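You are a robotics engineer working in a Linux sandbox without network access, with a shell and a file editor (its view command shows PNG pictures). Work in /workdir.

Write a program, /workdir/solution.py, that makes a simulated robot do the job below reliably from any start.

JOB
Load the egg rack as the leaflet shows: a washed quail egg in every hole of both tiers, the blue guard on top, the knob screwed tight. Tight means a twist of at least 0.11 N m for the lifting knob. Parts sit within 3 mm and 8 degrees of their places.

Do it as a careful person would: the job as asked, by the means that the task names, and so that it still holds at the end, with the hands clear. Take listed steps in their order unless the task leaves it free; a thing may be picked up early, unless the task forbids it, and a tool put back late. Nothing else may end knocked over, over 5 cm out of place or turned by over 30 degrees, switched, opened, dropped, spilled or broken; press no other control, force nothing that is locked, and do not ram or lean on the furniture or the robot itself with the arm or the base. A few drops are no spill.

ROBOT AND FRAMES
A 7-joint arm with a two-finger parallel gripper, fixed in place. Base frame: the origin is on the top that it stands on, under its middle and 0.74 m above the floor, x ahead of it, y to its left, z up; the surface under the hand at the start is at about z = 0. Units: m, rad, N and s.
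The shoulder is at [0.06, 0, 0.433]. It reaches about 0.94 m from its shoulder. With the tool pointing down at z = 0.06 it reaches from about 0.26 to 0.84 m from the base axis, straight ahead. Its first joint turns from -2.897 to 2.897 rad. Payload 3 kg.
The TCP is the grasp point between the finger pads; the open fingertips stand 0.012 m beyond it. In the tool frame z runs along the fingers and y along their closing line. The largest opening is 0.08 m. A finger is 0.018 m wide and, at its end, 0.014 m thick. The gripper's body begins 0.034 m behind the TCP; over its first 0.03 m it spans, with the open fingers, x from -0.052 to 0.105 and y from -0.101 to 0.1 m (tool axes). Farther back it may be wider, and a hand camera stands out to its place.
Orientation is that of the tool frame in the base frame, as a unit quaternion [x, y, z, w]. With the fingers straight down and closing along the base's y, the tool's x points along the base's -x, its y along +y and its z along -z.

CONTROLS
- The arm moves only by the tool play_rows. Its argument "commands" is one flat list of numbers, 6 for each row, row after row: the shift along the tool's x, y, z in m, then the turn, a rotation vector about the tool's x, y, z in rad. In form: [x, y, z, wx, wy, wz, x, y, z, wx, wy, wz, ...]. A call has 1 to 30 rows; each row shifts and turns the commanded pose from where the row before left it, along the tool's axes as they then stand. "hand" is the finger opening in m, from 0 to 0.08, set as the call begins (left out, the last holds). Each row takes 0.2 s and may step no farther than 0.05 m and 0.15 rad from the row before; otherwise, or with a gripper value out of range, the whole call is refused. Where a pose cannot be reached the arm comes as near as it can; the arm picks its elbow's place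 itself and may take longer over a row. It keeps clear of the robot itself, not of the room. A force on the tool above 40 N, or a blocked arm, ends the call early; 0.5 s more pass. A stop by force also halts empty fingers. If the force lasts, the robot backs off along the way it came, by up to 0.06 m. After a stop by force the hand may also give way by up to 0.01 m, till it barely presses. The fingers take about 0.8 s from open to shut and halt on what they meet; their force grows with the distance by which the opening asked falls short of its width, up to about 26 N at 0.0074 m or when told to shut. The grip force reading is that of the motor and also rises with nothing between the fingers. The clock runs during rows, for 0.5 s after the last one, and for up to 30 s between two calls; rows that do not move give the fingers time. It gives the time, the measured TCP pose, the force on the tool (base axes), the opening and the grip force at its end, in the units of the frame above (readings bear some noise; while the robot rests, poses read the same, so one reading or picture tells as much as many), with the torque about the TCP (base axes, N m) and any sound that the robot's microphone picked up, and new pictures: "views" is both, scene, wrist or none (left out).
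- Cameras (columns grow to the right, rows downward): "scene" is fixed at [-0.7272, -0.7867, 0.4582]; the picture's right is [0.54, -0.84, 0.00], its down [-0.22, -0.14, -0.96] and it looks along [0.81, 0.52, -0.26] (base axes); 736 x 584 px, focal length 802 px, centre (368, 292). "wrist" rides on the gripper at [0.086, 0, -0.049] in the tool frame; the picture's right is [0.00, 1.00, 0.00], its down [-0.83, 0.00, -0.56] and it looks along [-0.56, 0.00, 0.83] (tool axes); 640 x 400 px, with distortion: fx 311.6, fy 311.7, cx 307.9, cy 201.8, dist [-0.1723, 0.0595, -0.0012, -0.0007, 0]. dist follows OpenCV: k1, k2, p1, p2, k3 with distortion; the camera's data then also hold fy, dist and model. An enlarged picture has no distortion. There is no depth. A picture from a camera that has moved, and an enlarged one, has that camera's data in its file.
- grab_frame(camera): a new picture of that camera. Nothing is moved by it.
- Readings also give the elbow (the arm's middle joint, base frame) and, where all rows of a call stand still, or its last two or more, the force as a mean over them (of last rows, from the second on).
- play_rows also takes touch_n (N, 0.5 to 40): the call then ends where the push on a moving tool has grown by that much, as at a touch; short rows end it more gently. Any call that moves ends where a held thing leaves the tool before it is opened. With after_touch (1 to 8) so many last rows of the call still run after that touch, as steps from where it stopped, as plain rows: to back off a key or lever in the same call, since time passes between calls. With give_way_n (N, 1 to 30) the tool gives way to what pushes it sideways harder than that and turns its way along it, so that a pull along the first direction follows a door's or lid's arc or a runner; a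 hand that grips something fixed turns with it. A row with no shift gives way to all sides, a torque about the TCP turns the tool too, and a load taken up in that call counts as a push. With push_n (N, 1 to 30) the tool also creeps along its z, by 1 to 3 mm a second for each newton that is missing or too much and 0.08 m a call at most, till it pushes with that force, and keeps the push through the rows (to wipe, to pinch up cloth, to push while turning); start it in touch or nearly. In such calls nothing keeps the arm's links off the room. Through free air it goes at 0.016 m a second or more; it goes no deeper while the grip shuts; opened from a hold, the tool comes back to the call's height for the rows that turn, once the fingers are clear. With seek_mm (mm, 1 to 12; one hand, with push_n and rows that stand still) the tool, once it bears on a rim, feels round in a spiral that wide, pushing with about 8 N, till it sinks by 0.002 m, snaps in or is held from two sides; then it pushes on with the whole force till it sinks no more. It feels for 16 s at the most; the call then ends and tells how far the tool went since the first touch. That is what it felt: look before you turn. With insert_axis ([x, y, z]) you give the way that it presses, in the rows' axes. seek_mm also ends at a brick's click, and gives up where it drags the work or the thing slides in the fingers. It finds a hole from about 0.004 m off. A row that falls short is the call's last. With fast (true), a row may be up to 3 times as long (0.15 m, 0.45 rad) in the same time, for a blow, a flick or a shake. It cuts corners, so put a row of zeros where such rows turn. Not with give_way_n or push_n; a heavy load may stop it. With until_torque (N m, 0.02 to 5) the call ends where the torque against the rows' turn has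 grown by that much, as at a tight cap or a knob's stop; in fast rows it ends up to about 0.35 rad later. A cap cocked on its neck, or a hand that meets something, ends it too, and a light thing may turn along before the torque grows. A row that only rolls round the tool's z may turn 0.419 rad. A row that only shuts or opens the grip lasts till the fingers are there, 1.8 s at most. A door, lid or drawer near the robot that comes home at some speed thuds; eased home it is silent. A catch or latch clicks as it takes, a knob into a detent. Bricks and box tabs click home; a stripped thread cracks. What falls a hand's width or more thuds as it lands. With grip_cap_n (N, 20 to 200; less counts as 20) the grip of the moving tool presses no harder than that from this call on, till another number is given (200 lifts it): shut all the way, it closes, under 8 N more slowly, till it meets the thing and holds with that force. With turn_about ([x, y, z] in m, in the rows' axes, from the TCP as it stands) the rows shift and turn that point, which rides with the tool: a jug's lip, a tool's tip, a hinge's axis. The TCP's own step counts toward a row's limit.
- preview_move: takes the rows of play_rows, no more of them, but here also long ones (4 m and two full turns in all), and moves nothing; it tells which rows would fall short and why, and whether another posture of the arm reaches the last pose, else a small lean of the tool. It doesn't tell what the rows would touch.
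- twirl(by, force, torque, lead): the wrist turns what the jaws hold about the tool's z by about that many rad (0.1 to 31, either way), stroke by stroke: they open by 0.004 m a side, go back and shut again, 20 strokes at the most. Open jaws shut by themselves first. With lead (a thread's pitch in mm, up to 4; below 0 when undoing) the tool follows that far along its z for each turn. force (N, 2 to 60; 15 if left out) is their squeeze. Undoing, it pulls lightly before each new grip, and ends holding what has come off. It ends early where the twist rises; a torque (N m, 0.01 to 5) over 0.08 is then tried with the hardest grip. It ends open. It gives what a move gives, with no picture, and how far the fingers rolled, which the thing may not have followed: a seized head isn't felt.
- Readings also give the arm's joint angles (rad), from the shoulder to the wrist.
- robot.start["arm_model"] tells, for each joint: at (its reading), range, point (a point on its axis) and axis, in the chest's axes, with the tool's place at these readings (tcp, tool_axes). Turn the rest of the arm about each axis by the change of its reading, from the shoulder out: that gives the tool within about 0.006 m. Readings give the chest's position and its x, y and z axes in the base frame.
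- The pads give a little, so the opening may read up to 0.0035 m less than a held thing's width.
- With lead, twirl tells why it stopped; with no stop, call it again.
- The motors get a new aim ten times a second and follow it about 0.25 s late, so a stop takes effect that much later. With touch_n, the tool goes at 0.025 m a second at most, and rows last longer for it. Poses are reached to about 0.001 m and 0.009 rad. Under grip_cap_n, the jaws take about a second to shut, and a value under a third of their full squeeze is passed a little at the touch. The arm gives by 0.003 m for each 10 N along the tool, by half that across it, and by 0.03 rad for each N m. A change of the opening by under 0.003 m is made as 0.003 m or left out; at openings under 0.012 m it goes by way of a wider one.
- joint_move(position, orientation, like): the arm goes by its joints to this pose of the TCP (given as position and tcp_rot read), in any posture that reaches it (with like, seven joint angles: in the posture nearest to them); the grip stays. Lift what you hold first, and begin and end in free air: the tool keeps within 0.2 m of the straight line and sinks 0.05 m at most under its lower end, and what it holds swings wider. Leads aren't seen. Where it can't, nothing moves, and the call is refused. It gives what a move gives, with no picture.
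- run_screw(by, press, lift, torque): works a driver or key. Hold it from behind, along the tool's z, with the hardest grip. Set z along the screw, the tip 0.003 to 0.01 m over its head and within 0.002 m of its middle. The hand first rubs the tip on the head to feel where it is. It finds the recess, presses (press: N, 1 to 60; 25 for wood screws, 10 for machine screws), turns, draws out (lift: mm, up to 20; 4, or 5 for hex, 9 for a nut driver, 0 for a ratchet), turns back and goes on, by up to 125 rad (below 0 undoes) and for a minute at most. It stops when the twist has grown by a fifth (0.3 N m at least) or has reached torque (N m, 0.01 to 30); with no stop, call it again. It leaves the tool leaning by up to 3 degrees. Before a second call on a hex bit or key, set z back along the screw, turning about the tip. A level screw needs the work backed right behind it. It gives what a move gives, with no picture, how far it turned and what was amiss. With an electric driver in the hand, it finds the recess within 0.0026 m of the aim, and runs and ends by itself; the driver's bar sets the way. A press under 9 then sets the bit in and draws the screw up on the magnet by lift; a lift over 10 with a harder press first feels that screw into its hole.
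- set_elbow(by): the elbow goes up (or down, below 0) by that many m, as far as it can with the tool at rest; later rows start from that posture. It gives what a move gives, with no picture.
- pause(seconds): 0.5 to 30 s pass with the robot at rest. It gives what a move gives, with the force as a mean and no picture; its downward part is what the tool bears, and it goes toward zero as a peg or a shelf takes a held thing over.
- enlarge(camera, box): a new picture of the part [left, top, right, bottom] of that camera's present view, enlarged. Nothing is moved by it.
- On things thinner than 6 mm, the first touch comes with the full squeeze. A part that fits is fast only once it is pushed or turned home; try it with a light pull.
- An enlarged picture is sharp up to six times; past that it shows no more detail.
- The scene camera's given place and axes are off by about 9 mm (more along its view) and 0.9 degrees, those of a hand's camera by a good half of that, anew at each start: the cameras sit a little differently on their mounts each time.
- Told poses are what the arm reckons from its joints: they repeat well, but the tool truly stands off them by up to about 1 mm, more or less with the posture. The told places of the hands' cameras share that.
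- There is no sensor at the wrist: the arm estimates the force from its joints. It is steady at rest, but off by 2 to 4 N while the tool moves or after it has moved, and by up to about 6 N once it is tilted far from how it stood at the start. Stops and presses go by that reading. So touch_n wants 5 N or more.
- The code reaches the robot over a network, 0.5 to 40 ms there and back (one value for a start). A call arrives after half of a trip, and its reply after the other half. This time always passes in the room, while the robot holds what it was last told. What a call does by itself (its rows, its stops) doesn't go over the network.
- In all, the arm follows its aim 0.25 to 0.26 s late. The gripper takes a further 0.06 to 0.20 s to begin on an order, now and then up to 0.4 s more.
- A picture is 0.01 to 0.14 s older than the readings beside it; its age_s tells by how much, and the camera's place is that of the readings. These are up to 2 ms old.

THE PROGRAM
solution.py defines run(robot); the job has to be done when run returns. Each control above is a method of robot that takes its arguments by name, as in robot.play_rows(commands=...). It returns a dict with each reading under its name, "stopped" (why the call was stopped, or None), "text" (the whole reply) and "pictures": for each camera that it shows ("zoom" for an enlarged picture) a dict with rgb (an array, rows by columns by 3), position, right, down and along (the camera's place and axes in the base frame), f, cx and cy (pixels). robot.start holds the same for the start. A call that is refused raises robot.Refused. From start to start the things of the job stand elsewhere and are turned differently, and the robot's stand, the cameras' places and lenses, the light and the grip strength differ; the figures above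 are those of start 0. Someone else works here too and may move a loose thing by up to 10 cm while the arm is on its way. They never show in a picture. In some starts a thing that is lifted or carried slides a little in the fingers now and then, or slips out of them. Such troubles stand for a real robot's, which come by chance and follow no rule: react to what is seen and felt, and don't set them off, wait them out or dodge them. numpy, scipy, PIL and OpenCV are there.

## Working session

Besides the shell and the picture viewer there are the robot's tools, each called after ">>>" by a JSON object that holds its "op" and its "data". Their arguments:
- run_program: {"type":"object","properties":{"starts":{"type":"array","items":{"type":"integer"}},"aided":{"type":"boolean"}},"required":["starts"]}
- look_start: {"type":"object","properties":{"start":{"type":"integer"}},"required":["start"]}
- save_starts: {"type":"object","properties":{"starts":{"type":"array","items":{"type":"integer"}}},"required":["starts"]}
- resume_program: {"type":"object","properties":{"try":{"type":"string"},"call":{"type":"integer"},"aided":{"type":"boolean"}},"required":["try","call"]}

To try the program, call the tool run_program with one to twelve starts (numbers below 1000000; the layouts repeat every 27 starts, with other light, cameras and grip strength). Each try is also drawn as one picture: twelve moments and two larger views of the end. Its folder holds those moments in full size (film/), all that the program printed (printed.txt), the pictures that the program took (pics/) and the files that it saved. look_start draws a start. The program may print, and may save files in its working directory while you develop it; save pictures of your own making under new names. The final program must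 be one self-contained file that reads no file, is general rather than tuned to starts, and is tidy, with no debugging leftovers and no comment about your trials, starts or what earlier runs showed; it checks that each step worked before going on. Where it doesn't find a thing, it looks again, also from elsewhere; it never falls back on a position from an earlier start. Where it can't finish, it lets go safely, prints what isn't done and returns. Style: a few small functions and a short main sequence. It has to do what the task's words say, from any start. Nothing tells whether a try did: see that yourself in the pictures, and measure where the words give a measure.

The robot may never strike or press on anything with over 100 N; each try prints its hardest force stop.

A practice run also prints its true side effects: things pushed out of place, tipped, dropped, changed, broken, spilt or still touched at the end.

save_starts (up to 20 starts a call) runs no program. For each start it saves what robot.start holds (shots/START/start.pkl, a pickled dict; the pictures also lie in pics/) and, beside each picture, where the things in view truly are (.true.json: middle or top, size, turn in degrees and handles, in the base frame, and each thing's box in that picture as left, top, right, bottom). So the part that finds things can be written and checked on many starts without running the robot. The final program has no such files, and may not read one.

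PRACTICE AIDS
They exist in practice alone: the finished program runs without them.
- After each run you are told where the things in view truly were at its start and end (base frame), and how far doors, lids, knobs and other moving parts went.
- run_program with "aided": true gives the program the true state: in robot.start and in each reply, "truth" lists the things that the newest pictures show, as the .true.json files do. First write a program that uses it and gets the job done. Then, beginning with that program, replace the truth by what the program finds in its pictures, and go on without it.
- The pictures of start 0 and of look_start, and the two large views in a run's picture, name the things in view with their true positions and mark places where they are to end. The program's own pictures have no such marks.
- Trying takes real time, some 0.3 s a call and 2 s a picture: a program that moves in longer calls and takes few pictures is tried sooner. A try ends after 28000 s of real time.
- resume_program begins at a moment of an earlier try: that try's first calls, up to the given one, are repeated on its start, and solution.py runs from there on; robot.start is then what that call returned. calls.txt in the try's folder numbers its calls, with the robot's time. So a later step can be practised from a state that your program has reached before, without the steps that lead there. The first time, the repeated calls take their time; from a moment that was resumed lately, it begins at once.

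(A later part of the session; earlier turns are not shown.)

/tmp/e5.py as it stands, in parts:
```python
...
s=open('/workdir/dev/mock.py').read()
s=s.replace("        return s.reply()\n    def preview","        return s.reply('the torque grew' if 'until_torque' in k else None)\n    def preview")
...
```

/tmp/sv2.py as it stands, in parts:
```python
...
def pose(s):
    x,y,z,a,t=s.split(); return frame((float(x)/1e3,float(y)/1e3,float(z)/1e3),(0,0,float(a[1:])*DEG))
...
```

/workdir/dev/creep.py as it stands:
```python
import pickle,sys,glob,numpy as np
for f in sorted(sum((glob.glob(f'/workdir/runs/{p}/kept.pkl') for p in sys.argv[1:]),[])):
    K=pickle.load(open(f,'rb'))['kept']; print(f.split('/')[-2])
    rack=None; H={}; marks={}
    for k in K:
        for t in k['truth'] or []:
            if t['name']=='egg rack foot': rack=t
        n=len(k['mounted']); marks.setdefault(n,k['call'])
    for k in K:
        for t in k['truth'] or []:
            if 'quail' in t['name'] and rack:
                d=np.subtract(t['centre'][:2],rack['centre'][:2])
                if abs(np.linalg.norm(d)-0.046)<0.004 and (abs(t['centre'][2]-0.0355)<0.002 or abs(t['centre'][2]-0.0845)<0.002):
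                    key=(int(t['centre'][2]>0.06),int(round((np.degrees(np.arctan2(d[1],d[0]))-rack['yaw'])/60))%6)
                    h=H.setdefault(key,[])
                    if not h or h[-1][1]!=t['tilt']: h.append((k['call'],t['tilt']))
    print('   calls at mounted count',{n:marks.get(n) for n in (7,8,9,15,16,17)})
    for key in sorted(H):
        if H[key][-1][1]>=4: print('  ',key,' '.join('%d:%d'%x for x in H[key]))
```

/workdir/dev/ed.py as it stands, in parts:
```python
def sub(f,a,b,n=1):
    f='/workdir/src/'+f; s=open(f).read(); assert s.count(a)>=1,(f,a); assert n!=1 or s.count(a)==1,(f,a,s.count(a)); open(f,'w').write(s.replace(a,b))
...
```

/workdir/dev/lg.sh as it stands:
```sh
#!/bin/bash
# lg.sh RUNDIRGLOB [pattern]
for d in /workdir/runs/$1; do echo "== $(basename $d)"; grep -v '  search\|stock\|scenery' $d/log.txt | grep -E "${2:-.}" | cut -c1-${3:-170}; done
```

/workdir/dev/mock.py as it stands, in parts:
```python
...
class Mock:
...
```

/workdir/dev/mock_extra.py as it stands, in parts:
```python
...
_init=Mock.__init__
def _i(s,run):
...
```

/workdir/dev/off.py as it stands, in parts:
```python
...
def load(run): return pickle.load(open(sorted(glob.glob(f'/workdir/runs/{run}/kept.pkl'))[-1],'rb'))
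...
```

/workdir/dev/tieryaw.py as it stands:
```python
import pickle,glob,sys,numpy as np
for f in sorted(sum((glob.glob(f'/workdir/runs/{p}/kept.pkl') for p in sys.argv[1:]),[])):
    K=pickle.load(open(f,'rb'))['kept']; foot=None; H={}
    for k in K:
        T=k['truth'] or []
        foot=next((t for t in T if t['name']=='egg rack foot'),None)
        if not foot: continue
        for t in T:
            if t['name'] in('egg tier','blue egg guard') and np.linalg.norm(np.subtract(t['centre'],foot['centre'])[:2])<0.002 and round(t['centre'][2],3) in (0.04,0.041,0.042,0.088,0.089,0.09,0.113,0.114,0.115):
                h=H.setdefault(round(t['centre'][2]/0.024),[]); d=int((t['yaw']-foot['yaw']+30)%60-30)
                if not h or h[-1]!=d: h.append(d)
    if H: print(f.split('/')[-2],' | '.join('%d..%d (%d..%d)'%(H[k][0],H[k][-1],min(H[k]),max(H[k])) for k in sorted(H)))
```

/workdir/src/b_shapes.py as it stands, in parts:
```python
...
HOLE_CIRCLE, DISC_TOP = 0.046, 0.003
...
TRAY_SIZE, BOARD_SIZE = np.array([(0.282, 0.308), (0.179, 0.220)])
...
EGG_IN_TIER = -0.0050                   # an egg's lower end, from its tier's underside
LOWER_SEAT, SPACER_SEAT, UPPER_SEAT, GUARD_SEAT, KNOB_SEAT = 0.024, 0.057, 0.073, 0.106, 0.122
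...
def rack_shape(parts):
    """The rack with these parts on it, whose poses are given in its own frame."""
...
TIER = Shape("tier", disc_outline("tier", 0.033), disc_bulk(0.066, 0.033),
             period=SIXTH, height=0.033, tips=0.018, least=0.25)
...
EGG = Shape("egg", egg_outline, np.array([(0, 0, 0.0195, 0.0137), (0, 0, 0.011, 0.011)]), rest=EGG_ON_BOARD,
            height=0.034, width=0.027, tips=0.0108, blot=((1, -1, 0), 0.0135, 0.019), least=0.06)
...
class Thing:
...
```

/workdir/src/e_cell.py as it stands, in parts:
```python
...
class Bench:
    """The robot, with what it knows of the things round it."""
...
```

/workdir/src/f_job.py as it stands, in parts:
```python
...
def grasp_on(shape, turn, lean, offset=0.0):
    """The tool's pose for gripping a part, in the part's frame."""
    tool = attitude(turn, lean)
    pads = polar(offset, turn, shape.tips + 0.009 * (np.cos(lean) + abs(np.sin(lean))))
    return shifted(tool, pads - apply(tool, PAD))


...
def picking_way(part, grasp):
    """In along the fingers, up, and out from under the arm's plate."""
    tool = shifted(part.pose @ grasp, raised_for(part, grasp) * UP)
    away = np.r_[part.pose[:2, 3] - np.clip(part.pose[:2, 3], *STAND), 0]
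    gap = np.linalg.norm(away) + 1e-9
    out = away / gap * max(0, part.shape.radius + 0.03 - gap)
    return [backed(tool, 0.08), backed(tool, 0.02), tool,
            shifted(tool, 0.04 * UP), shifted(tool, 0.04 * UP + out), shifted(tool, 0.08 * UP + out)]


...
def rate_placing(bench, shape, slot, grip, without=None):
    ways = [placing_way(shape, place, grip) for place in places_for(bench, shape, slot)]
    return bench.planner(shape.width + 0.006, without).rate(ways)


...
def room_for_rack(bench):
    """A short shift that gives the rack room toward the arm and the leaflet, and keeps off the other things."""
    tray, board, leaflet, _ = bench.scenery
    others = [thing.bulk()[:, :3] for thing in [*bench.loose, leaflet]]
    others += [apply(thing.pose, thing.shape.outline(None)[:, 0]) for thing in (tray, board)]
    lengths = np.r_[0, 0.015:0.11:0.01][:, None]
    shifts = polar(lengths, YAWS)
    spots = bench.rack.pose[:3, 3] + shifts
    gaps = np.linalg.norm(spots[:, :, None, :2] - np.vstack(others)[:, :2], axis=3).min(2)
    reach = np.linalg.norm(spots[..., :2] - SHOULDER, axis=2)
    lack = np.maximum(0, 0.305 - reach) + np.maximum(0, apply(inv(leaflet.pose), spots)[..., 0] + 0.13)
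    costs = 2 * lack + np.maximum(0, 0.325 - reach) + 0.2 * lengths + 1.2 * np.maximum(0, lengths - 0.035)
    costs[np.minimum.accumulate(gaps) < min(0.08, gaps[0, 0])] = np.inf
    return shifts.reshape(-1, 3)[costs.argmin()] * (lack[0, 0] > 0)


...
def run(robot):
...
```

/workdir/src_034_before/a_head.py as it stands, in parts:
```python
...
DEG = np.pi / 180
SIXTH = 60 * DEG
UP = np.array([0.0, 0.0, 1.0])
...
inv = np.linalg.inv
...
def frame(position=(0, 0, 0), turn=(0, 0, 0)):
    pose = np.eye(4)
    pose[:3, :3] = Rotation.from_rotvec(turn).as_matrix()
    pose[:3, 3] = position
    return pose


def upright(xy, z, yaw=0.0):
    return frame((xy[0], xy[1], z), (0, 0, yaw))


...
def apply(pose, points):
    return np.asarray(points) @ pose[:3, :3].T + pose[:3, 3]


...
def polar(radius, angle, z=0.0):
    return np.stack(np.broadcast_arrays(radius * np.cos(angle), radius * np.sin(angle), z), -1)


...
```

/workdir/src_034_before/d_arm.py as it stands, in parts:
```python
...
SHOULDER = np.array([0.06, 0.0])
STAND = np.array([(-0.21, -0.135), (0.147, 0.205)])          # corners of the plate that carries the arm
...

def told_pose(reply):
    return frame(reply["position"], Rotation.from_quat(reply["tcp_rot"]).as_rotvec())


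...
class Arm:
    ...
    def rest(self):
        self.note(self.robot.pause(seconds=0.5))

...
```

```bash
cd /workdir && dev/lg.sh '073_start321' 'TROUBLE|rack|post|room|place |NOTE|grasp ' 170 | head -70; python3 dev/creep.py '073*'; python3 dev/tieryaw.py '073*'; dev/lg.sh '073*' 'TRUTH' 120 | awk '/==/{printf "\n%s ",$2;next}{printf "%s ",$NF}'
```

```text
== 073_start321
 81 post (301.5 218.0 0.0 y-24.9 t0.0) 0.66 pic 15,16,17
 81 grasp tier 0.75 0.67 (254.5 -130.2 10.0 y33.1 t0.0) yaw 300.00 lean 45.00 [-0.45 0.50 -0.08 2.46 -0.01 0.97 -0.06] offset 0
 88   at grasp [0.13 0.98 -0.20] [-3.10 -1.80 2.80]
 90 place 0.76 [0.67 0.29 0.03 2.40 0.06 1.23 0.05]
 95 sight rack (295.2 215.6 0.0 y-24.9 t0.0) match 0.17 moved 6.74 pic 19
107 post (229.1 211.7 0.0 y-41.3 t0.0) 0.64 pic 21,22,23
133 post (229.2 211.9 0.0 y-27.2 t0.0) 0.53 pic 25,26,27
133 room (229.2 211.9 0.0 y-27.2 t0.0) [22.50 26.81 0.00] 0.18 [0.76 0.50 0.01 2.36 0.16 1.05 0.07]
137 sight rack (229.3 211.6 0.0 y-27.2 t0.0) match 0.76 moved 0.26 pic 28
157 post (251.4 239.1 0.0 y-27.3 t0.0) 0.63 pic 30,31,32
157 TROUBLE the rack is not where it was
160 grasp tier 0.89 0.74 (297.5 -107.8 10.0 y60.0 t0.0) yaw 240.00 lean 45.00 [-0.72 0.51 0.05 2.43 0.30 0.96 0.11] offset 0
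168   at grasp [-0.41 0.04 0.07] [-2.10 -1.40 2.80]
170 place 1.04 [1.14 0.21 -0.05 2.55 -0.39 1.12 -0.22]
175 sight rack (251.3 239.2 0.0 y-27.3 t0.0) match 0.57 moved 0.16 pic 35
182 NOTE play_rows ["stopped in row 1: touch [251.20 241.00 57.00]
187 grasp egg 20.11 20.00 (267.5 424.6 13.0 y0.0 t0.0) yaw 40.00 lean 10.00 [1.06 0.51 0.03 2.29 0.11 0.50 0.29] offset 0
195   at grasp [-0.52 -0.43 0.48] [-0.10 0.80 2.20]
197 place inf [0.00 0.00 0.00 0.00 0.00 0.00 0.00]
204 TROUBLE there is no clear way to put the egg on
207 grasp egg 20.18 20.00 (266.1 423.5 13.0 y0.0 t0.0) yaw 40.00 lean 10.00 [1.07 0.51 0.03 2.30 0.11 0.50 0.29] offset 0
215   at grasp [0.05 -0.59 -0.32] [-1.60 -0.40 2.10]
217 place inf [0.00 0.00 0.00 0.00 0.00 0.00 0.00]
224 TROUBLE there is no clear way to put the egg on
227 grasp egg 20.11 20.00 (266.1 423.6 13.0 y0.0 t0.0) yaw 40.00 lean 10.00 [1.07 0.51 0.03 2.30 0.11 0.50 0.29] offset 0
235   at grasp [0.35 0.01 -0.42] [-0.50 0.70 2.50]
237 place inf [0.00 0.00 0.00 0.00 0.00 0.00 0.00]
244 TROUBLE there is no clear way to put the egg on
247 grasp egg 20.13 20.00 (267.5 476.6 13.0 y0.0 t0.0) yaw 40.00 lean 10.00 [1.11 0.59 0.03 2.12 0.11 0.59 0.34] offset 0
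255   at grasp [-0.41 -0.02 -0.41] [-1.00 0.30 1.80]
257 place inf [0.00 0.00 0.00 0.00 0.00 0.00 0.00]
264 TROUBLE there is no clear way to put the egg on
267 grasp egg 20.26 20.00 (213.5 422.6 13.0 y0.0 t0.0) yaw 140.00 lean 10.00 [1.38 0.45 -0.12 2.44 -0.33 0.33 -0.85] offset 0
275   at grasp [-0.06 -0.06 -0.28] [-0.90 0.70 2.00]
277 place inf [0.00 0.00 0.00 0.00 0.00 0.00 0.00]
284 TROUBLE there is no clear way to put the egg on
287 grasp egg 20.33 20.00 (319.5 424.6 13.0 y0.0 t0.0) yaw 0.00 lean 10.00 [0.91 0.53 0.07 2.26 0.25 0.46 0.75] offset 0
295   at grasp [0.23 0.49 -0.32] [-1.10 -0.50 2.00]
297 place inf [0.00 0.00 0.00 0.00 0.00 0.00 0.00]
304 TROUBLE there is no clear way to put the egg on
307 grasp egg 20.17 20.00 (267.5 372.6 13.0 y0.0 t0.0) yaw 40.00 lean 10.00 [1.01 0.44 0.03 2.44 0.11 0.43 0.24] offset 0
315   at grasp [-0.32 0.00 -0.22] [-1.50 1.10 1.80]
317 place inf [0.00 0.00 0.00 0.00 0.00 0.00 0.00]
322 NOTE play_rows ["stopped in row 11: touch [266.60 372.10 37.70]
324 TROUBLE there is no clear way to put the egg on
327 grasp egg 20.27 20.00 (215.5 372.6 13.0 y0.0 t0.0) yaw 40.00 lean 10.00 [1.10 0.40 0.05 2.52 0.16 0.38 0.30] offset 0
335   at grasp [0.24 -0.07 0.17] [-1.00 0.50 1.50]
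337 place inf [0.00 0.00 0.00 0.00 0.00 0.00 0.00]
344 TROUBLE there is no clear way to put the egg on
347 grasp egg 20.35 20.00 (215.5 526.6 13.0 y0.0 t0.0) yaw 60.00 lean 10.00 [1.26 0.65 0.01 2.00 0.05 0.66 0.18] offset 0
355   at grasp [0.19 -0.06 -0.09] [-1.20 0.90 2.80]
357 place inf [0.00 0.00 0.00 0.00 0.00 0.00 0.00]
364 TROUBLE there is no clear way to put the egg on
367 grasp egg 20.20 20.00 (265.9 475.5 13.0 y0.0 t0.0) yaw 320.00 lean 10.00 [0.86 0.54 0.24 2.32 0.18 0.26 1.60] offset 0
375   at grasp [-0.25 0.08 0.78] [-0.90 -0.50 2.60]
377 place inf [0.00 0.00 0.00 0.00 0.00 0.00 0.00]
384 TROUBLE there is no clear way to put the egg on
073_start109
   calls at mounted count {7: 247, 8: 305, 9: 330, 15: 486, 16: 558, 17: 583}
073_start315
   calls at mounted count {7: 250, 8: 315, 9: 340, 15: 672, 16: 721, 17: 745}
   (1, 0) 500:7 528:2 745:3 825:4
073_start321
   calls at mounted count {7: None, 8: None, 9: None, 15: None, 16: None, 17: None}
073_start322
   calls at mounted count {7: 286, 8: 432, 9: 458, 15: 612, 16: 713, 17: 768}
   (0, 5) 286:1 537:2 798:3 823:4
073_start323
   calls at mounted count {7: 241, 8: 296, 9: 322, 15: 587, 16: 676, 17: 700}
073_start324
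   calls at mounted count {7: 270, 8: 314, 9: 340, 15: 626, 16: 743, 17: 767}
   (1, 5) 368:2 800:3 877:4
073_start325
   calls at mounted count {7: 331, 8: 387, 9: 412, 15: 601, 16: 671, 17: 697}
073_start326
   calls at mounted count {7: 261, 8: 430, 9: 455, 15: 668, 16: 711, 17: 735}
   (0, 4) 236:1 312:3 370:4 815:5
   (1, 0) 481:6 509:4 540:3 735:4
   (1, 3) 668:1 765:2 815:3 842:4
073_start327
   calls at mounted count {7: 239, 8: 294, 9: 319, 15: 528, 16: 571, 17: 615}
073_start328
   calls at mounted count {7: 309, 8: 479, 9: 504, 15: 750, 16: 867, 17: 896}
   (0, 0) 166:12 209:3 404:1 675:2 926:3 951:4
   (1, 0) 566:4 594:5 622:4 784:2 951:3 976:4
073_start329
   calls at mounted count {7: 291, 8: 374, 9: 398, 15: 552, 16: 594, 17: 618}
   (1, 3) 527:2 552:3 705:4
073_start330
   calls at mounted count {7: 299, 8: 354, 9: 380, 15: 534, 16: 605, 17: 629}
073_start109 -1..-2 (-3..-1) | -1..-1 (-1..1) | -1..-1 (-1..-1)
073_start315 1..1 (1..2) | 1..1 (0..2) | 1..1 (1..1)
073_start321 0..0 (0..0)
073_start322 -1..1 (-1..1) | -1..-2 (-2..-1) | -2..-2 (-2..-1)
073_start323 0..-1 (-2..0) | 0..2 (-1..2) | 0..0 (-1..0)
073_start324 -2..-3 (-3..-1) | -2..0 (-2..1) | -2..-2 (-2..-2)
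073_start325 -1..-1 (-1..2) | -1..-2 (-2..-1) | 0..-1 (-1..0)
073_start326 1..1 (0..3) | 1..0 (0..2) | 0..0 (0..0)
073_start327 1..-1 (-1..1) | 1..-2 (-2..1) | 0..0 (-1..0)
073_start328 0..0 (-1..0) | 0..-2 (-2..1) | 0..0 (0..0)
073_start329 0..2 (-2..3) | 0..1 (0..1) | 0..-1 (-1..0)
073_start330 0..-1 (-1..1) | 0..0 (0..1) | 0..0 (0..0)

073_start109 2 2 2 
073_start315 3 4 4 
073_start321 
073_start322 3 4 4 
073_start323 2 3 3 
073_start324 2 4 4 
073_start325 2 3 3 
073_start326 4 5 5 
073_start327 3 3 3 
073_start328 2 4 4 
073_start329 3 4 4 
073_start330 3 3 3 
```

View /workdir/runs/073_start321/film.png

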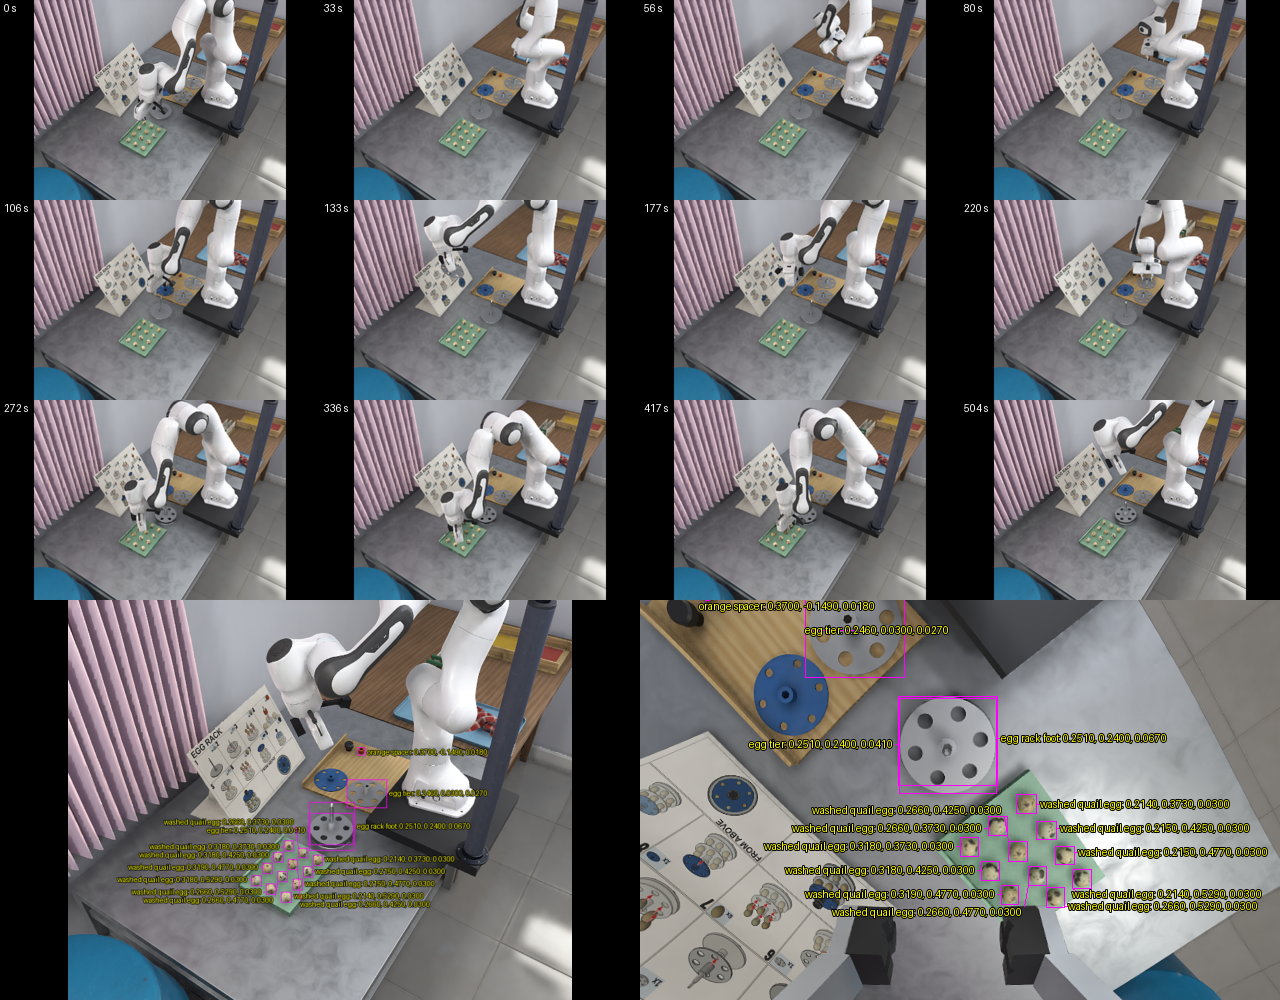

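```bash
cd /workdir && cat dev/layouts.txt | head -40; cat > dev/feas.py <<'E'
import pickle,sys,types,numpy as np
src=''.join(open('/workdir/src/'+f).read() for f in ('a_head.py','b_shapes.py','c_vision.py','d_arm.py','e_cell.py','f_job.py'))
def log(*a): pass
exec(src)
start=pickle.load(open('/workdir/runs/073_start321/kept.pkl','rb'))['start']
def bench_at(xy,yaw,level,skip):
    b=Bench(types.SimpleNamespace(start=start)); b.scenery=[]
    b.mounted=[Thing(TIER,frame(LOWER_SEAT*UP))]
    b.rack=Thing(rack_shape(b.mounted),upright(xy,0,yaw)); return b
def one(xy):
    out=np.arctan2(*(np.array(xy)-SHOULDER)[::-1]); worst=0
    for off in (-30,0,-60,30,60):
        b=bench_at(xy,out+np.pi+off*DEG,0,0); slot=polar(HOLE_CIRCLE,0,LOWER_SEAT+EGG_IN_TIER); best=np.inf
        if abs(off)>30:
            b.mounted.append(Thing(EGG,frame(polar(HOLE_CIRCLE,-np.sign(off)*SIXTH,LOWER_SEAT+EGG_IN_TIER)))); b.rack.shape=rack_shape(b.mounted)
        for lean in (10,20,30,45):
            best=min(best,rate_placing(b,EGG,slot,inv(grasp_on(EGG,0,lean*DEG)))[0].min())
            if best<1.5: break
        worst=max(worst,best)
        if worst==np.inf: break
    return worst
if __name__=='__main__':
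    xs=np.arange(0.14,0.42,0.02); ys=np.arange(0.34,-0.33,-0.03)
    P=[(x,y) for y in ys for x in xs]
    ok=lambda p:0.27<np.linalg.norm(p-SHOULDER)<0.39
    from multiprocessing import Pool
    Q=[p for p in P if ok(np.array(p))]; R=dict(zip(Q,Pool(2).map(one,Q,1)))
    print('      '+' '.join('%4d'%round(x*1000) for x in xs))
    for y in ys: print('%5d '%round(y*1000)+' '.join('   .' if (x,y) not in R else '   X' if R[x,y]==np.inf else '%4.1f'%R[x,y] for x in xs))
E
export OMP_NUM_THREADS=1 OPENBLAS_NUM_THREADS=1; time python3 dev/feas.py
```

```text
011_start0 011_start1 011_start2 011_start5 011_start6 011_start7 009_start3 009_start20
015_start10 015_start9 015_start4 015_start11 015_start3
018_start22 018_start15 018_start16 018_start20 018_start12
       140  160  180  200  220  240  260  280  300  320  340  360  380  400
  340  2.2  1.6  1.6  1.5  1.4  1.2    .    .    .    .    .    .    .    .
  310    X    X    X  2.2  1.5  1.1  1.3  1.3    .    .    .    .    .    .
  280    X    X    X    X    X  2.0  1.2  1.3  1.3  1.3    .    .    .    .
  250    .    .    X    X    X    X  2.0  1.5  1.4  1.5  1.5    .    .    .
  220    .    .    .    .    X    X  2.8  2.0  1.4  1.5  1.4  1.3  1.3    .
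  190    .    .    .    .    .    .    X  2.0  1.9  1.4  1.4  1.4  1.5  1.5
  160    .    .    .    .    .    .    .  2.2  2.2  1.6  1.4  1.5  1.3  1.3
  130    .    .    .    .    .    .    .    .  2.1  1.7  1.5  1.5  1.3  1.4
  100    .    .    .    .    .    .    .    .    .  1.6  1.5  1.4  1.5  1.3
   70    .    .    .    .    .    .    .    .    .    .  1.3  1.3  1.4  1.5
   40    .    .    .    .    .    .    .    .    .    .  1.6  1.4  1.4  1.2
   10    .    .    .    .    .    .    .    .    .    .  1.5  1.4  1.4  1.3
  -20    .    .    .    .    .    .    .    .    .    .  1.7  1.4  1.5  1.2
  -50    .    .    .    .    .    .    .    .    .    .  1.5  1.3  1.4  1.3
  -80    .    .    .    .    .    .    .    .    .  1.7  1.3  1.4  1.5  1.4
 -110    .    .    .    .    .    .    .    .    .  1.7  1.4  1.5  1.4  1.4
 -140    .    .    .    .    .    .    .    .  1.8  1.5  1.4  1.5  1.4  1.3
 -170    .    .    .    .    .    .    .  1.9  1.3  1.4  1.5  1.4  1.4  1.3
 -200    .    .    .    .    .    .  1.8  1.3  1.4  1.5  1.4  1.3  1.3    .
 -230    .    .    .    .  2.0  1.6  1.5  1.4  1.5  1.4  1.4  1.3    .    .
 -260  2.5  2.0  1.9  1.8  1.5  1.4  1.5  1.3  1.4  1.3  1.3    .    .    .
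 -290  1.6  1.5  1.4  1.5  1.4  1.3  1.4  1.4  1.5  1.5    .    .    .    .
 -320  1.2  1.4  1.3  1.5  1.4  1.3  1.4  1.3    .    .    .    .    .    .
real	0m42.118s
user	1m22.154s
sys	0m0.145s
```

```bash
cd /workdir && cat dev/mock.py; cat dev/mock_extra.py; cat dev/mockall.sh; grep -l 'rack is not where' runs/*/log.txt | while read f; do echo $f $(grep ' post ' $f | awk '{print $1,$3,$4}' | head -5 | tr '\n' ';'); done
```

```text
# mock.py RUN... : control flow and planning on a kinematic robot, vision stubbed by the run's logged stock
exec(open('/workdir/dev/off.py').read())
import re,os
VERB=os.environ.get('V')
def log(*a):
    s=' '.join(map(fmt,a))
    if VERB or a[0] in('TROUBLE','!','  route','room') : print('   ',s)
    if a[0]=='grasp' and len(a)>4: OUT.append('%s%.1f/%d'%(a[1][0],a[2],round(a[8])))
def keep(*a): pass
class Mock:
    class Refused(Exception): pass
    def __init__(s,run):
        s.start=load(run)['start']; s.m=Arm(Fake(s.start)); s.q=s.m.joints; s.w=0.08; s.held=None; s.calls=0; s.things=[]; seen={}
        for l in open(f'/workdir/runs/{run}/log.txt'):
            g=re.match(r' *(\d+) +(scenery|stock|search) ([a-z ]+?) (?:[\d.]+ )?\((\S+) (\S+) (\S+) y(\S+)',l)
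            if not g: continue
            p=upright((float(g[4])/1e3,float(g[5])/1e3),float(g[6])/1e3,float(g[7])*DEG)
            if g[2]=='scenery' or g[3]=='rack' and 'rack' not in seen: seen[g[3]]=p
            if g[2]=='stock' and len(s.things)<17: s.things.append([g[3],p])
        s.things+=[[k,v] for k,v in seen.items()]
    def tool(s): return s.m.forward(s.q[None])[0][0]
    def reply(s,stopped=None,text=''):
        s.calls+=1; T=s.tool(); pic=s.start['pictures']['wrist']
        if s.held: s.held[0][1]=T@s.held[1]
        return {'position':T[:3,3],'tcp_rot':Rotation.from_matrix(T[:3,:3]).as_quat(),'joint angles':s.q,'grip_width':s.w,'wrist_force':[0,0,0],'ft_torque':[0,0,getattr(s,'tq',0)],'stopped':stopped,'text':text,'pictures':{'wrist':pic,'zoom':pic}}
    def follow(s,commands):
        T,q,ok=s.tool(),s.q,True
        for r in np.reshape(commands,(-1,6)):
            T=T@frame(r[:3],r[3:]); j,a=s.m.inverse(T[None],q[None],7,0.2); q=j[0]; ok=ok and a[0]
        return q,ok
    def play_rows(s,commands,hand=None,**k):
        if hand==0:
            near=[t for t in s.things if t[0] in('egg','tier','guard','spacer','knob') and np.linalg.norm(apply(t[1],SH[t[0]].height*.7*UP)-s.tool()[:3,3])<0.02]
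            near=near or [t for t in s.things if t[0]=='rack' and np.linalg.norm(apply(t[1],0.055*UP)-s.tool()[:3,3])<0.02]
            s.w=(0.01 if near[0][0]=='rack' else SH[near[0][0]].width-0.001) if near else 0
            if near: s.held=(near[0],inv(s.tool())@near[0][1])
        elif hand is not None:
            if s.held and s.held[0][0]=='knob' and s.held[0][1][2,3]>0.1: s.held[0][1][2,3]=max(0.122,s.held[0][1][2,3])
            s.w=hand; s.held=None; s.tq=0
        if s.held and s.held[0][0]=='knob' and k=={} and hand is None and 0.11<s.held[0][1][2,3]<0.13:
            s.turned=getattr(s,'turned',0)+np.reshape(commands,(-1,6))[:,5].sum(); s.tq=0.5*(s.turned>37.6)
        s.q,ok=s.follow(commands)
        if not ok: log('!','row falls short')
        if s.held and s.held[0][0]!='egg' and k.get('touch_n')==8 and min(abs((s.tool()@s.held[1])[2,3]+0.0045-z) for z in(.024,.057,.073,.106,.1273))<0.001:
            s.q=s.m.inverse(shifted(s.tool(),0.0043*UP)[None],s.q[None],8,0)[0][0]
        return s.reply('the torque grew' if 'until_torque' in k else None)
    def preview_move(s,commands): return s.reply(text='' if s.follow(commands)[1] else 'would fall short')
    def joint_move(s,position,orientation,like): s.q=np.array(like); return s.reply()
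    def pause(s,**k): return s.reply()
    enlarge=grab_frame=pause
    def twirl(s,**k):
        s.q=s.m.inverse(upright(s.tool()[:2,3],0.142,0)[None]@frame(-s.tool()[:3,3])@s.tool(),s.q[None],8,0)[0][0]; s.w=0.042; s.reply(); s.held=None
        return dict(s.reply(stopped='the torque asked for',text=''),**{'fingers rolled':36})
def search(shape,views,middle,span,cell,count=1,yaws=None,taken=()):
    out=[p.copy() for n,p in R.things if n==shape.name and abs(p[:2,3]-middle[:2]).max()<=span and abs(p[2,3]-shape.rest)<0.006 and all(np.linalg.norm(p[:2,3]-xy)>r for xy,r in taken)]
    return sorted(out,key=lambda p:np.linalg.norm(p[:2,3]-middle[:2]))[:count]
def fit(shape,pose,views,ways=None,windows=None): return pose,1.0
def scan(shape,poses,views,blur): return poses[1 if shape is KNOB and len(poses)<20 else len(poses)//2]
def follow_speckles(skin,view,pose): return pose,1.0
def skin_of(*a): return (1,)
def calibrate(*a): return np.eye(4), np.zeros(7)
if os.path.exists('/workdir/dev/mock_extra.py'): exec(open('/workdir/dev/mock_extra.py').read())
for r in sys.argv[1:]:
    R=Mock(r); OUT=[]; t0=time.time()
    try: real_run(R)
    except Exception: print(traceback.format_exc()[-500:])
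    print(r,'calls',R.calls,'%.0fs'%(time.time()-t0),' '.join(OUT),flush=True)
def any_way_up(shape,spot,view): return frame(spot),0.0
_init=Mock.__init__
def _i(s,run):
    run,*seed=run.split(':'); _init(s,run)
    if seed:
        rng=np.random.default_rng(int(seed[0])); T={n:p for n,p in s.things}; r=T['rack']
        while True:
            a=rng.uniform(0,6.283); d=rng.uniform(0.05,0.1); p=r[:3,3]+polar(d,a)
            ok=all(np.linalg.norm(np.maximum(0,abs(apply(inv(T[n]),p)[:2])-sz/2))>0.072 for n,sz in(('tray',TRAY_SIZE),('egg board',BOARD_SIZE)))
            ok=ok and apply(inv(T['leaflet']),p)[0]<-0.075 and np.linalg.norm(p[:2]-np.clip(p[:2],*STAND))>0.072
            if ok: break
        r[:3,3]=p; print('    rack',p*1000,'reach %.3f'%np.linalg.norm(p[:2]-SHOULDER),'leaf %.3f'%apply(inv(T['leaflet']),p)[0])
Mock.__init__=_i
#!/bin/bash
export OMP_NUM_THREADS=1; cd /workdir
printf '%s\n' ${@:-$(cat dev/layouts.txt)} | xargs -P2 -n1 sh -c 'python3 dev/mock.py $0 2>&1 | tail -14 > /tmp/mock_$0.txt; cat /tmp/mock_$0.txt'
runs/011_start6/log.txt 52 (381.7 89.0;
runs/015_start0/log.txt 64 (338.9 -101.3;89 (348.2 -101.6;620 (348.4 -101.7;
runs/024_start70/log.txt 72 (299.3 -135.1;93 (306.7 -82.1;117 (345.7 -104.7;
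runs/026_start101/log.txt 69 (312.1 128.6;90 (253.1 77.4;114 (329.7 106.5;129 (329.7 106.4;156 (362.9 118.4;
runs/041_start102/log.txt 81 (326.3 331.5;109 post tier;117 post spacer;186 post tier;194 post guard;
runs/041_start104/log.txt 66 (457.5 -75.2;94 post tier;102 post spacer;164 post tier;172 post guard;
runs/041_start35/log.txt 65 (327.0 -156.9;95 post tier;103 post spacer;117 post spacer;181 post tier;
runs/041_start57/log.txt 65 (462.9 278.6;119 post spacer;127 post tier;165 post tier;173 post guard;
runs/059_start102/log.txt 81 (326.3 332.2;338 (326.5 332.5;580 post guard;757 post knob;
runs/072_start342/log.txt 73 (390.8 221.3;622 (391.3 226.5;748 post knob;
runs/073_start321/log.txt 81 (301.5 218.0;107 (229.1 211.7;133 (229.2 211.9;157 (251.4 239.1;
runs/073_start329/log.txt 68 (338.7 -141.8;92 (338.5 -141.7;751 post knob;
```

```bash
cd /workdir && python3 - <<'E'
exec(open('/workdir/dev/ed.py').read())
sub('f_job.py','''    reach = np.linalg.norm(spots[..., :2] - SHOULDER, axis=2)
    lack = np.maximum(0, 0.305 - reach) + np.maximum(0, apply(inv(leaflet.pose), spots)[..., 0] + 0.13)
    costs = 2 * lack + np.maximum(0, 0.325 - reach) + 0.2 * lengths + 1.2 * np.maximum(0, lengths - 0.035)
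''','''    spare = np.minimum(np.linalg.norm(spots[..., :2] - SHOULDER, axis=2) - 0.305,
                       np.linalg.norm(from_stand(spots), axis=2) - 0.14)
    lack = np.maximum(0, -spare) + np.maximum(0, apply(inv(leaflet.pose), spots)[..., 0] + 0.13)
    costs = 2 * lack + np.maximum(0, 0.02 - spare) + 0.2 * lengths + 1.2 * np.maximum(0, lengths - 0.035)
''')
sub('f_job.py','''    """A short shift that gives the rack room toward the arm and the leaflet, and keeps off the other things."""''',
'''    """A short shift that gives the rack room toward the arm, its plate and the leaflet, and keeps off the rest."""''')
sub('f_job.py','''    away = np.r_[part.pose[:2, 3] - np.clip(part.pose[:2, 3], *STAND), 0]
''','''    away = np.r_[from_stand(part.pose[:3, 3]), 0]
''')
sub('d_arm.py','''def told_pose(reply):''','''def from_stand(points):
    """The shortest way from the arm's plate to each point, as seen from above."""
    return points[..., :2] - np.clip(points[..., :2], *STAND)


def told_pose(reply):''')
E
python3 - <<'E'
import glob,re
L={}
for f in sorted(glob.glob('/workdir/runs/0[2-9]*/kept.pkl')):
    d=f.split('/')[-2]; n=int(d.split('start')[1]); t=open(f.replace('kept.pkl','log.txt')).read()
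    if 'search rack' in t and 'scenery leaflet' in t and len(re.findall(' stock ',t))>=17 and d[:3] not in ('053','054','055') and 'TROUBLE' not in t.split(' stock ')[0]: L[n%27]=d
print(len(L),sorted(set(range(27))-set(L)))
open('/workdir/dev/layouts27.txt','w').write(' '.join(L[k] for k in sorted(L)))
E
cat >> dev/mock_extra.py <<'E'
def _j(s,run):
    run,*seed=run.split(':')
    if not seed or int(seed[0])<100: return _i(s,':'.join([run,*seed]))
    _init(s,run); rng=np.random.default_rng(int(seed[0])); T={n:p for n,p in s.things}; r=T['rack']
    for k in range(3000):
        a=rng.uniform(0,6.283); d=rng.uniform(0.03,0.1); p=r[:3,3]+polar(d,a)
        ok=all(np.linalg.norm(np.maximum(0,abs(apply(inv(T[n]),p)[:2])-sz/2))>0.072 for n,sz in(('tray',TRAY_SIZE),('egg board',BOARD_SIZE)))
        leaf=apply(inv(T['leaflet']),p)[0]; plate=np.linalg.norm(p[:2]-np.clip(p[:2],*STAND)); reach=np.linalg.norm(p[:2]-SHOULDER)
        if ok and leaf<-0.075 and plate>0.072 and (k>2000 or plate<0.15 or reach<0.31 or leaf>-0.14): break
    r[:3,3]=p; print('    rack',(p*1000).round(),'reach %.3f plate %.3f leaf %.3f'%(reach,plate,leaf))
Mock.__init__=_j
E
./build.sh; cat dev/off.py | head -20; time dev/mockall.sh $(for r in $(cat dev/layouts27.txt); do echo $r:101; done) > /tmp/m101.txt; grep -c 'is tight' /tmp/m101.txt; grep -v 'route\|is tight' /tmp/m101.txt | cut -c1-170 | head -120
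```

```text
27 []
1797 solution.py
import sys,pickle,time,json,glob; sys.path.insert(0,'/workdir/dev')
from sheet import sheet
for f in sorted(glob.glob('/workdir/src/[a-z]_*.py')): exec(compile(open(f).read(),f,'exec'))
np.set_printoptions(precision=2,suppress=True,linewidth=160)
def log(*a): print(' '.join(map(fmt,a)))
def mark(*a): pass
SH={s.name:s for s in (TIER,GUARD,SPACER,KNOB,EGG,TRAY,BOARD,LEAFLET)}
def tool(p,q): return frame(p,Rotation.from_quat(q).as_rotvec())
def overlay(view,things,s=1,mask=False):
    im=cv2.resize(np.clip(view.rgb,0,255).astype(np.uint8),None,fx=s,fy=s,interpolation=cv2.INTER_CUBIC)
    if mask: im[cv2.resize(view.free,None,fx=s,fy=s)==0,1]=160
    for sh,pose in things:
        for u in view.strokes(sh,pose)[1]: cv2.circle(im,tuple((((u+.5)*s-.5)*16).astype(int)),14,(0,255,0) if sh.name in('spacer',) else (255,0,0),-1,cv2.LINE_AA,4)
    return im
def load(run): return pickle.load(open(sorted(glob.glob(f'/workdir/runs/{run}/kept.pkl'))[-1],'rb'))
def view_of(k,err=None):
    v=View(dict(k['picture'],rgb=cv2.imdecode(k['picture']['rgb'],-1)),type('A',(),dict(pose=k['tool'],opening=k['opening'],joints=k.get('joints'))),k['mount'] if err is None else err)
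    v.free=cv2.imdecode(k['free'],-1); return v
def shape_of(k,name): return rack_shape([Thing(SH[n],p) for n,p in k['mounted']]) if name=='rack' else SH[name]
class Fake:
27
    rack [ 390. -122.    0.] reach 0.352 plate 0.243 leaf -0.122
    room (390.2 -121.7 0.0 y0.0 t0.0) [-2.60 14.77 0.00] 0.25 [0.19 0.48 -0.14 2.45 -0.78 0.87 -0.29]
073_start324:101 calls 688 29s t0.8/45 e1.4/20 e1.0/10 e1.2/20 e0.9/10 e0.8/10 e1.4/10 s1.3/45 t0.9/45 e1.7/20 e1.3/10 e1.7/20 e1.3/10 e1.2/10 e1.6/0 g1.0/0 k0.7/0
    rack [395. 114.   0.] reach 0.354 plate 0.248 leaf -0.124
    room (395.2 114.3 0.0 y0.0 t0.0) [-5.13 14.10 0.00] 0.18 [0.47 0.43 0.26 2.57 -1.29 0.92 -0.16]
073_start325:101 calls 693 32s t0.8/45 e1.4/20 e1.3/20 e1.0/10 e0.9/10 e0.9/10 e1.5/10 s2.2/45 t0.7/45 e1.6/20 e1.7/20 e1.4/10 e1.3/10 e1.3/10 e1.4/0 g1.1/0 k0.6/0
    rack [441. 368.   0.] reach 0.530 plate 0.337 leaf -0.123
    room (441.5 368.4 0.0 y0.0 t0.0) [-7.50 -12.99 0.00] 0.16 [0.30 0.64 0.18 2.14 1.08 0.79 0.55]
073_start327:101 calls 699 29s t0.9/45 e1.1/10 e0.9/10 e1.1/10 e1.0/10 e1.0/10 e1.7/10 s1.3/45 t0.5/45 e1.5/20 e1.5/10 e1.7/0 e1.9/20 e1.9/20 e3.3/30 g0.4/0 k14.3/40 k0.1
    rack [299. 125.   0.] reach 0.270 plate 0.152 leaf -0.224
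    room (298.9 125.3 0.0 y0.0 t0.0) [30.31 17.50 0.00] 0.18 [1.15 0.53 -0.40 2.41 -0.04 0.99 -0.29]
073_start326:101 calls 702 33s t0.8/45 e1.9/10 e1.6/20 e1.3/20 e1.0/10 e0.9/10 e1.5/10 s2.1/45 t0.5/45 e2.2/20 e2.1/20 e1.7/10 e1.5/20 e1.5/10 e2.1/10 g1.6/0 k0.9/0
    rack [ 382. -157.    0.] reach 0.358 plate 0.236 leaf -0.127
    room (382.2 -156.7 0.0 y0.0 t0.0) [-9.64 11.49 0.00] 0.19 [0.11 0.47 -0.16 2.47 -0.87 0.84 -0.29]
073_start329:101 calls 693 30s t0.8/45 e1.4/20 e0.9/10 e1.2/20 e0.9/10 e0.9/10 e1.5/10 s1.2/45 t0.4/45 e1.7/20 e1.5/10 e1.7/20 e1.4/10 e1.5/10 e1.7/0 g0.9/0 k0.6/0
    rack [304. -74.   0.] reach 0.255 plate 0.157 leaf -0.261
    room (303.9 -73.7 0.0 y0.0 t0.0) [51.68 -18.81 0.00] 0.18 [-0.17 0.48 -0.01 2.41 -0.14 1.03 -0.05]
073_start328:101 calls 690 33s t0.8/45 e1.6/20 e1.2/20 e1.4/20 e0.9/10 e0.9/10 e1.5/10 s1.1/45 t0.7/45 e1.9/10 e1.5/20 e2.0/20 e1.2/10 e1.5/10 e1.9/10 g1.4/0 k0.8/0
    rack [431.  65.   0.] reach 0.377 plate 0.284 leaf -0.099
    TROUBLE can't find the egg board
    room (431.2 65.3 0.0 y0.0 t0.0) [-34.47 6.08 0.00] 0.30 [-0.32 0.37 0.12 2.71 1.83 0.72 0.08]
073_start330:101 calls 722 32s t0.8/45 e1.5/20 e1.3/20 e1.1/10 e0.9/10 e1.0/10 e1.6/10 s1.2/45 t0.4/45 e1.8/20 e1.7/20 e1.6/10 e1.5/10 e1.3/10 e2.5/20 g1.0/0 k0.6/0
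    rack [396. 100.   0.] reach 0.351 plate 0.249 leaf -0.098
    room (396.2 100.3 0.0 y0.0 t0.0) [-32.89 11.97 0.00] 0.31 [0.42 0.42 0.28 2.60 -1.33 0.92 -0.15]
067_start304:101 calls 694 33s t0.9/45 e1.5/10 e1.4/20 e1.1/10 e0.9/10 e0.9/10 e1.5/10 s2.0/15 t0.4/45 e1.8/20 e1.9/10 e1.6/10 e1.4/10 e1.3/10 e1.8/10 g1.2/0 k0.8/0
    rack [ 382. -172.    0.] reach 0.365 plate 0.238 leaf -0.097
    room (382.2 -171.7 0.0 y0.0 t0.0) [-17.50 30.31 0.00] 0.38 [-0.07 0.32 -0.10 2.83 -2.29 0.76 0.04]
067_start305:101 calls 702 33s t0.8/45 e1.4/20 e1.0/10 e1.3/20 e1.0/10 e0.9/10 e1.5/10 s1.3/45 t0.5/45 e1.8/20 e1.5/10 e1.8/20 e1.5/0 e1.5/10 e1.6/0 g1.0/0 k0.8/0
    rack [343.  29.   0.] reach 0.285 plate 0.196 leaf -0.296
    room (343.5 29.4 0.0 y0.0 t0.0) [22.50 -26.81 0.00] 0.13 [0.06 0.53 0.01 2.30 0.05 1.09 0.03]
067_start306:101 calls 703 31s t0.8/45 e1.5/20 e1.4/20 e1.2/20 e0.9/10 e0.8/10 e1.5/10 s1.1/45 t0.4/45 e1.8/20 e1.8/20 e1.9/20 e1.4/10 e1.6/10 e1.5/0 g1.5/0 k0.8/0
    rack [ 384. -164.    0.] reach 0.363 plate 0.239 leaf -0.122
    room (384.2 -163.7 0.0 y0.0 t0.0) [-5.13 14.10 0.00] 0.23 [0.10 0.47 -0.16 2.47 -0.88 0.84 -0.29]
067_start308:101 calls 690 32s t0.8/45 e1.4/20 e1.0/10 e1.2/20 e0.9/10 e0.9/10 e1.5/10 s1.1/45 t0.5/45 e1.8/20 e1.5/20 e1.8/20 e1.3/10 e1.5/10 e1.7/0 g0.9/0 k0.5/0
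    rack [437. 113.   0.] reach 0.394 plate 0.290 leaf -0.085
    TROUBLE can't find the egg board
    room (437.2 113.3 0.0 y0.0 t0.0) [-45.00 0.00 0.00] 0.51 [-0.15 0.37 0.12 2.70 2.00 0.72 0.07]
067_start307:101 calls 708 34s t0.9/45 e1.4/20 e1.3/20 e1.0/10 e0.9/10 e0.9/10 e1.5/10 s3.3/15 t0.6/45 e1.7/20 e1.7/20 e1.4/10 e1.3/10 e1.3/10 e1.4/0 g1.0/0 k0.7/0
    rack [563.   6.   0.] reach 0.503 plate 0.416 leaf -0.134
051_start121:101 calls 658 25s t0.8/45 e1.0/10 e1.0/10 e0.9/10 e0.8/10 e0.8/10 e1.5/10 s2.0/15 t0.5/45 e1.1/0 e1.3/0 e1.4/0 e1.3/0 e1.4/0 e1.2/0 g0.6/0 k0.6/0
    rack [244. 285.   0.] reach 0.339 plate 0.126 leaf -0.290
    room (244.1 285.2 0.0 y0.0 t0.0) [30.31 17.50 0.00] 0.05 [1.02 0.63 -0.00 2.10 -0.02 1.20 -0.02]
059_start228:101 calls 697 30s t0.8/45 e1.5/10 e1.1/10 e1.1/10 e0.8/10 e0.9/10 e1.4/10 s1.3/45 t0.5/45 e1.7/0 e1.5/10 e1.6/10 e1.4/10 e1.1/10 e1.2/0 g0.8/0 k0.6/0
    rack [ 358. -181.    0.] reach 0.349 plate 0.216 leaf -0.138
022_start42:101 calls 659 30s t0.8/45 e1.4/20 e1.3/20 e0.9/10 e0.9/10 e0.9/10 e1.5/10 s2.0/15 t0.5/45 e1.6/20 e1.7/20 e1.6/10 e1.4/10 e1.6/10 e1.3/0 g1.0/0 k0.6/0
    rack [417.  84.   0.] reach 0.367 plate 0.270 leaf -0.081
    TROUBLE can't find the egg board
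    room (417.2 84.3 0.0 y0.0 t0.0) [-44.32 7.81 0.00] 0.61 [0.36 0.43 0.26 2.59 -1.39 0.91 -0.17]
021_start41:101 calls 713 33s t0.9/45 e1.5/20 e1.3/20 e1.1/10 e0.9/10 e0.9/10 e1.5/10 s1.2/45 t0.5/45 e1.8/20 e1.8/20 e1.6/10 e1.4/10 e1.4/10 e1.5/0 g1.3/0 k0.8/0
    rack [421.  63.   0.] reach 0.367 plate 0.274 leaf -0.094
    room (421.2 63.3 0.0 y0.0 t0.0) [-34.47 6.08 0.00] 0.27 [0.32 0.42 0.25 2.61 -1.45 0.89 -0.16]
041_start98:101 calls 688 32s t0.9/45 e1.4/20 e1.3/20 e1.1/10 e0.9/10 e1.0/20 e1.7/10 s1.3/45 t0.4/45 e1.7/20 e1.7/20 e1.5/20 e1.5/10 e1.4/20 e2.4/30 g1.0/0 k0.6/0
    rack [278. -42.   0.] reach 0.222 plate 0.131 leaf -0.295
    room (278.5 -41.6 0.0 y0.0 t0.0) [67.49 -80.43 0.00] 0.28 [-0.09 0.44 -0.01 2.51 -0.08 0.98 -0.03]
072_start313:101 calls 698 35s t0.8/45 e1.6/10 e1.2/20 e1.6/20 e0.9/10 e0.9/10 e1.5/10 s1.1/45 t0.4/45 e2.1/10 e1.6/20 e2.1/20 e1.5/10 e1.4/10 e2.2/20 g1.3/0 k0.7/0
    rack [385. 295.   0.] reach 0.439 plate 0.255 leaf -0.124
    room (385.2 295.3 0.0 y0.0 t0.0) [-7.50 12.99 0.00] 0.10 [1.21 0.61 -0.14 2.17 -0.71 0.97 -0.42]
041_start100:101 calls 693 26s t0.9/45 e1.2/10 e0.9/10 e1.0/10 e1.1/10 e0.8/10 e1.4/10 s1.1/45 t0.5/45 e1.3/0 e1.3/0 e1.5/10 e1.4/0 e1.5/10 e1.2/0 g0.7/0 k0.4/0
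    rack [437. 202.   0.] reach 0.428 plate 0.290 leaf -0.086
    TROUBLE can't find the egg board
    room (437.2 202.3 0.0 y0.0 t0.0) [-44.32 7.81 0.00] 0.30 [0.78 0.37 -0.08 2.68 -2.39 0.70 -0.05]
073_start315:101 calls 712 31s t0.8/45 e1.3/20 e0.9/10 e1.2/20 e1.2/10 e0.9/10 e1.4/10 s1.2/45 t0.4/45 e1.6/0 e1.4/0 e1.6/0 e1.2/0 e1.3/10 e1.2/0 g0.8/0 k0.4/0
    rack [378. 315.   0.] reach 0.448 plate 0.256 leaf -0.121
    room (378.2 315.3 0.0 y0.0 t0.0) [-11.49 9.64 0.00] 0.12 [1.23 0.63 -0.13 2.12 -0.67 1.00 -0.43]
059_start210:101 calls 697 27s t0.8/45 e1.2/10 e0.9/10 e1.0/10 e1.1/10 e0.8/10 e1.4/10 s1.9/45 t0.5/45 e1.2/0 e1.3/0 e1.5/10 e1.4/10 e1.5/10 e1.2/0 g0.7/0 k0.6/0
    rack [346.  89.   0.] reach 0.300 plate 0.199 leaf -0.181
    room (346.3 88.9 0.0 y0.0 t0.0) [23.49 8.55 0.00] 0.29 [0.95 0.36 -0.15 2.72 -1.21 0.75 -0.10]
041_start101:101 calls 688 32s t0.8/45 e1.5/10 e1.3/20 e1.1/10 e0.9/10 e0.9/10 e1.5/10 s1.4/45 t0.5/45 e1.8/20 e1.8/20 e1.6/10 e1.4/10 e1.4/10 e1.5/0 g1.3/0 k0.9/0
    rack [399.  61.   0.] reach 0.345 plate 0.252 leaf -0.093
    room (399.2 61.3 0.0 y0.0 t0.0) [-34.47 6.08 0.00] 0.44 [0.32 0.40 0.28 2.66 -1.45 0.90 -0.12]
041_start103:101 calls 695 34s t1.0/45 e1.7/20 e1.5/20 e1.2/20 e0.9/10 e0.9/10 e1.6/10 s1.2/45 t0.4/45 e2.0/20 e1.9/20 e1.6/20 e1.2/10 e1.4/20 e2.5/20 g1.4/0 k0.7/0
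    rack [537. -22.   0.] reach 0.478 plate 0.390 leaf -0.136
041_start104:101 calls 678 33s t0.9/45 e1.3/20 e1.3/20 e1.3/20 e1.2/10 e1.0/10 e1.9/10 s1.2/45 t0.5/45 e1.6/20 e1.8/20 e1.9/30 e1.9/30 e1.9/0 e3.1/45 g0.4/0 k14.3/40 k0.2
    rack [268. 230.   0.] reach 0.310 plate 0.123 leaf -0.236
    room (267.9 230.3 0.0 y0.0 t0.0) [34.47 6.08 0.00] 0.06 [0.93 0.57 -0.01 2.22 -0.10 1.13 -0.06]
073_start321:101 calls 712 30s t0.8/45 e1.4/20 e1.0/10 e1.7/10 e0.9/10 e0.9/10 e1.4/10 s1.2/45 t0.5/45 e1.7/20 e1.3/10 e1.8/20 e1.6/10 e1.2/10 e2.8/10 g1.1/0 k0.7/0
    rack [338.  92.   0.] reach 0.293 plate 0.191 leaf -0.143
    room (338.1 92.2 0.0 y0.0 t0.0) [11.97 32.89 0.00] 0.40 [0.98 0.36 -0.15 2.73 -1.18 0.75 -0.10]
073_start322:101 calls 695 31s t0.9/45 e1.6/20 e1.6/20 e1.1/10 e0.9/10 e0.9/10 e1.5/10 s1.2/45 t0.5/45 e1.9/10 e1.9/20 e1.5/10 e1.5/10 e1.2/10 e1.8/0 g1.4/0 k0.8/0
    rack [433. 110.   0.] reach 0.389 plate 0.286 leaf -0.093
    TROUBLE can't find the egg board
    room (433.2 110.3 0.0 y0.0 t0.0) [-34.47 -6.08 0.00] 0.39 [-0.16 0.36 0.12 2.71 1.99 0.72 0.06]
073_start323:101 calls 713 33s t0.9/45 e1.4/20 e1.2/20 e1.0/10 e0.9/10 e0.9/10 e1.5/10 s1.2/45 t0.5/45 e1.7/20 e1.7/20 e1.5/10 e1.4/10 e1.1/10 e1.4/0 g1.0/0 k0.6/0
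real	7m23.469s
user	13m58.583s
sys	0m4.974s
```

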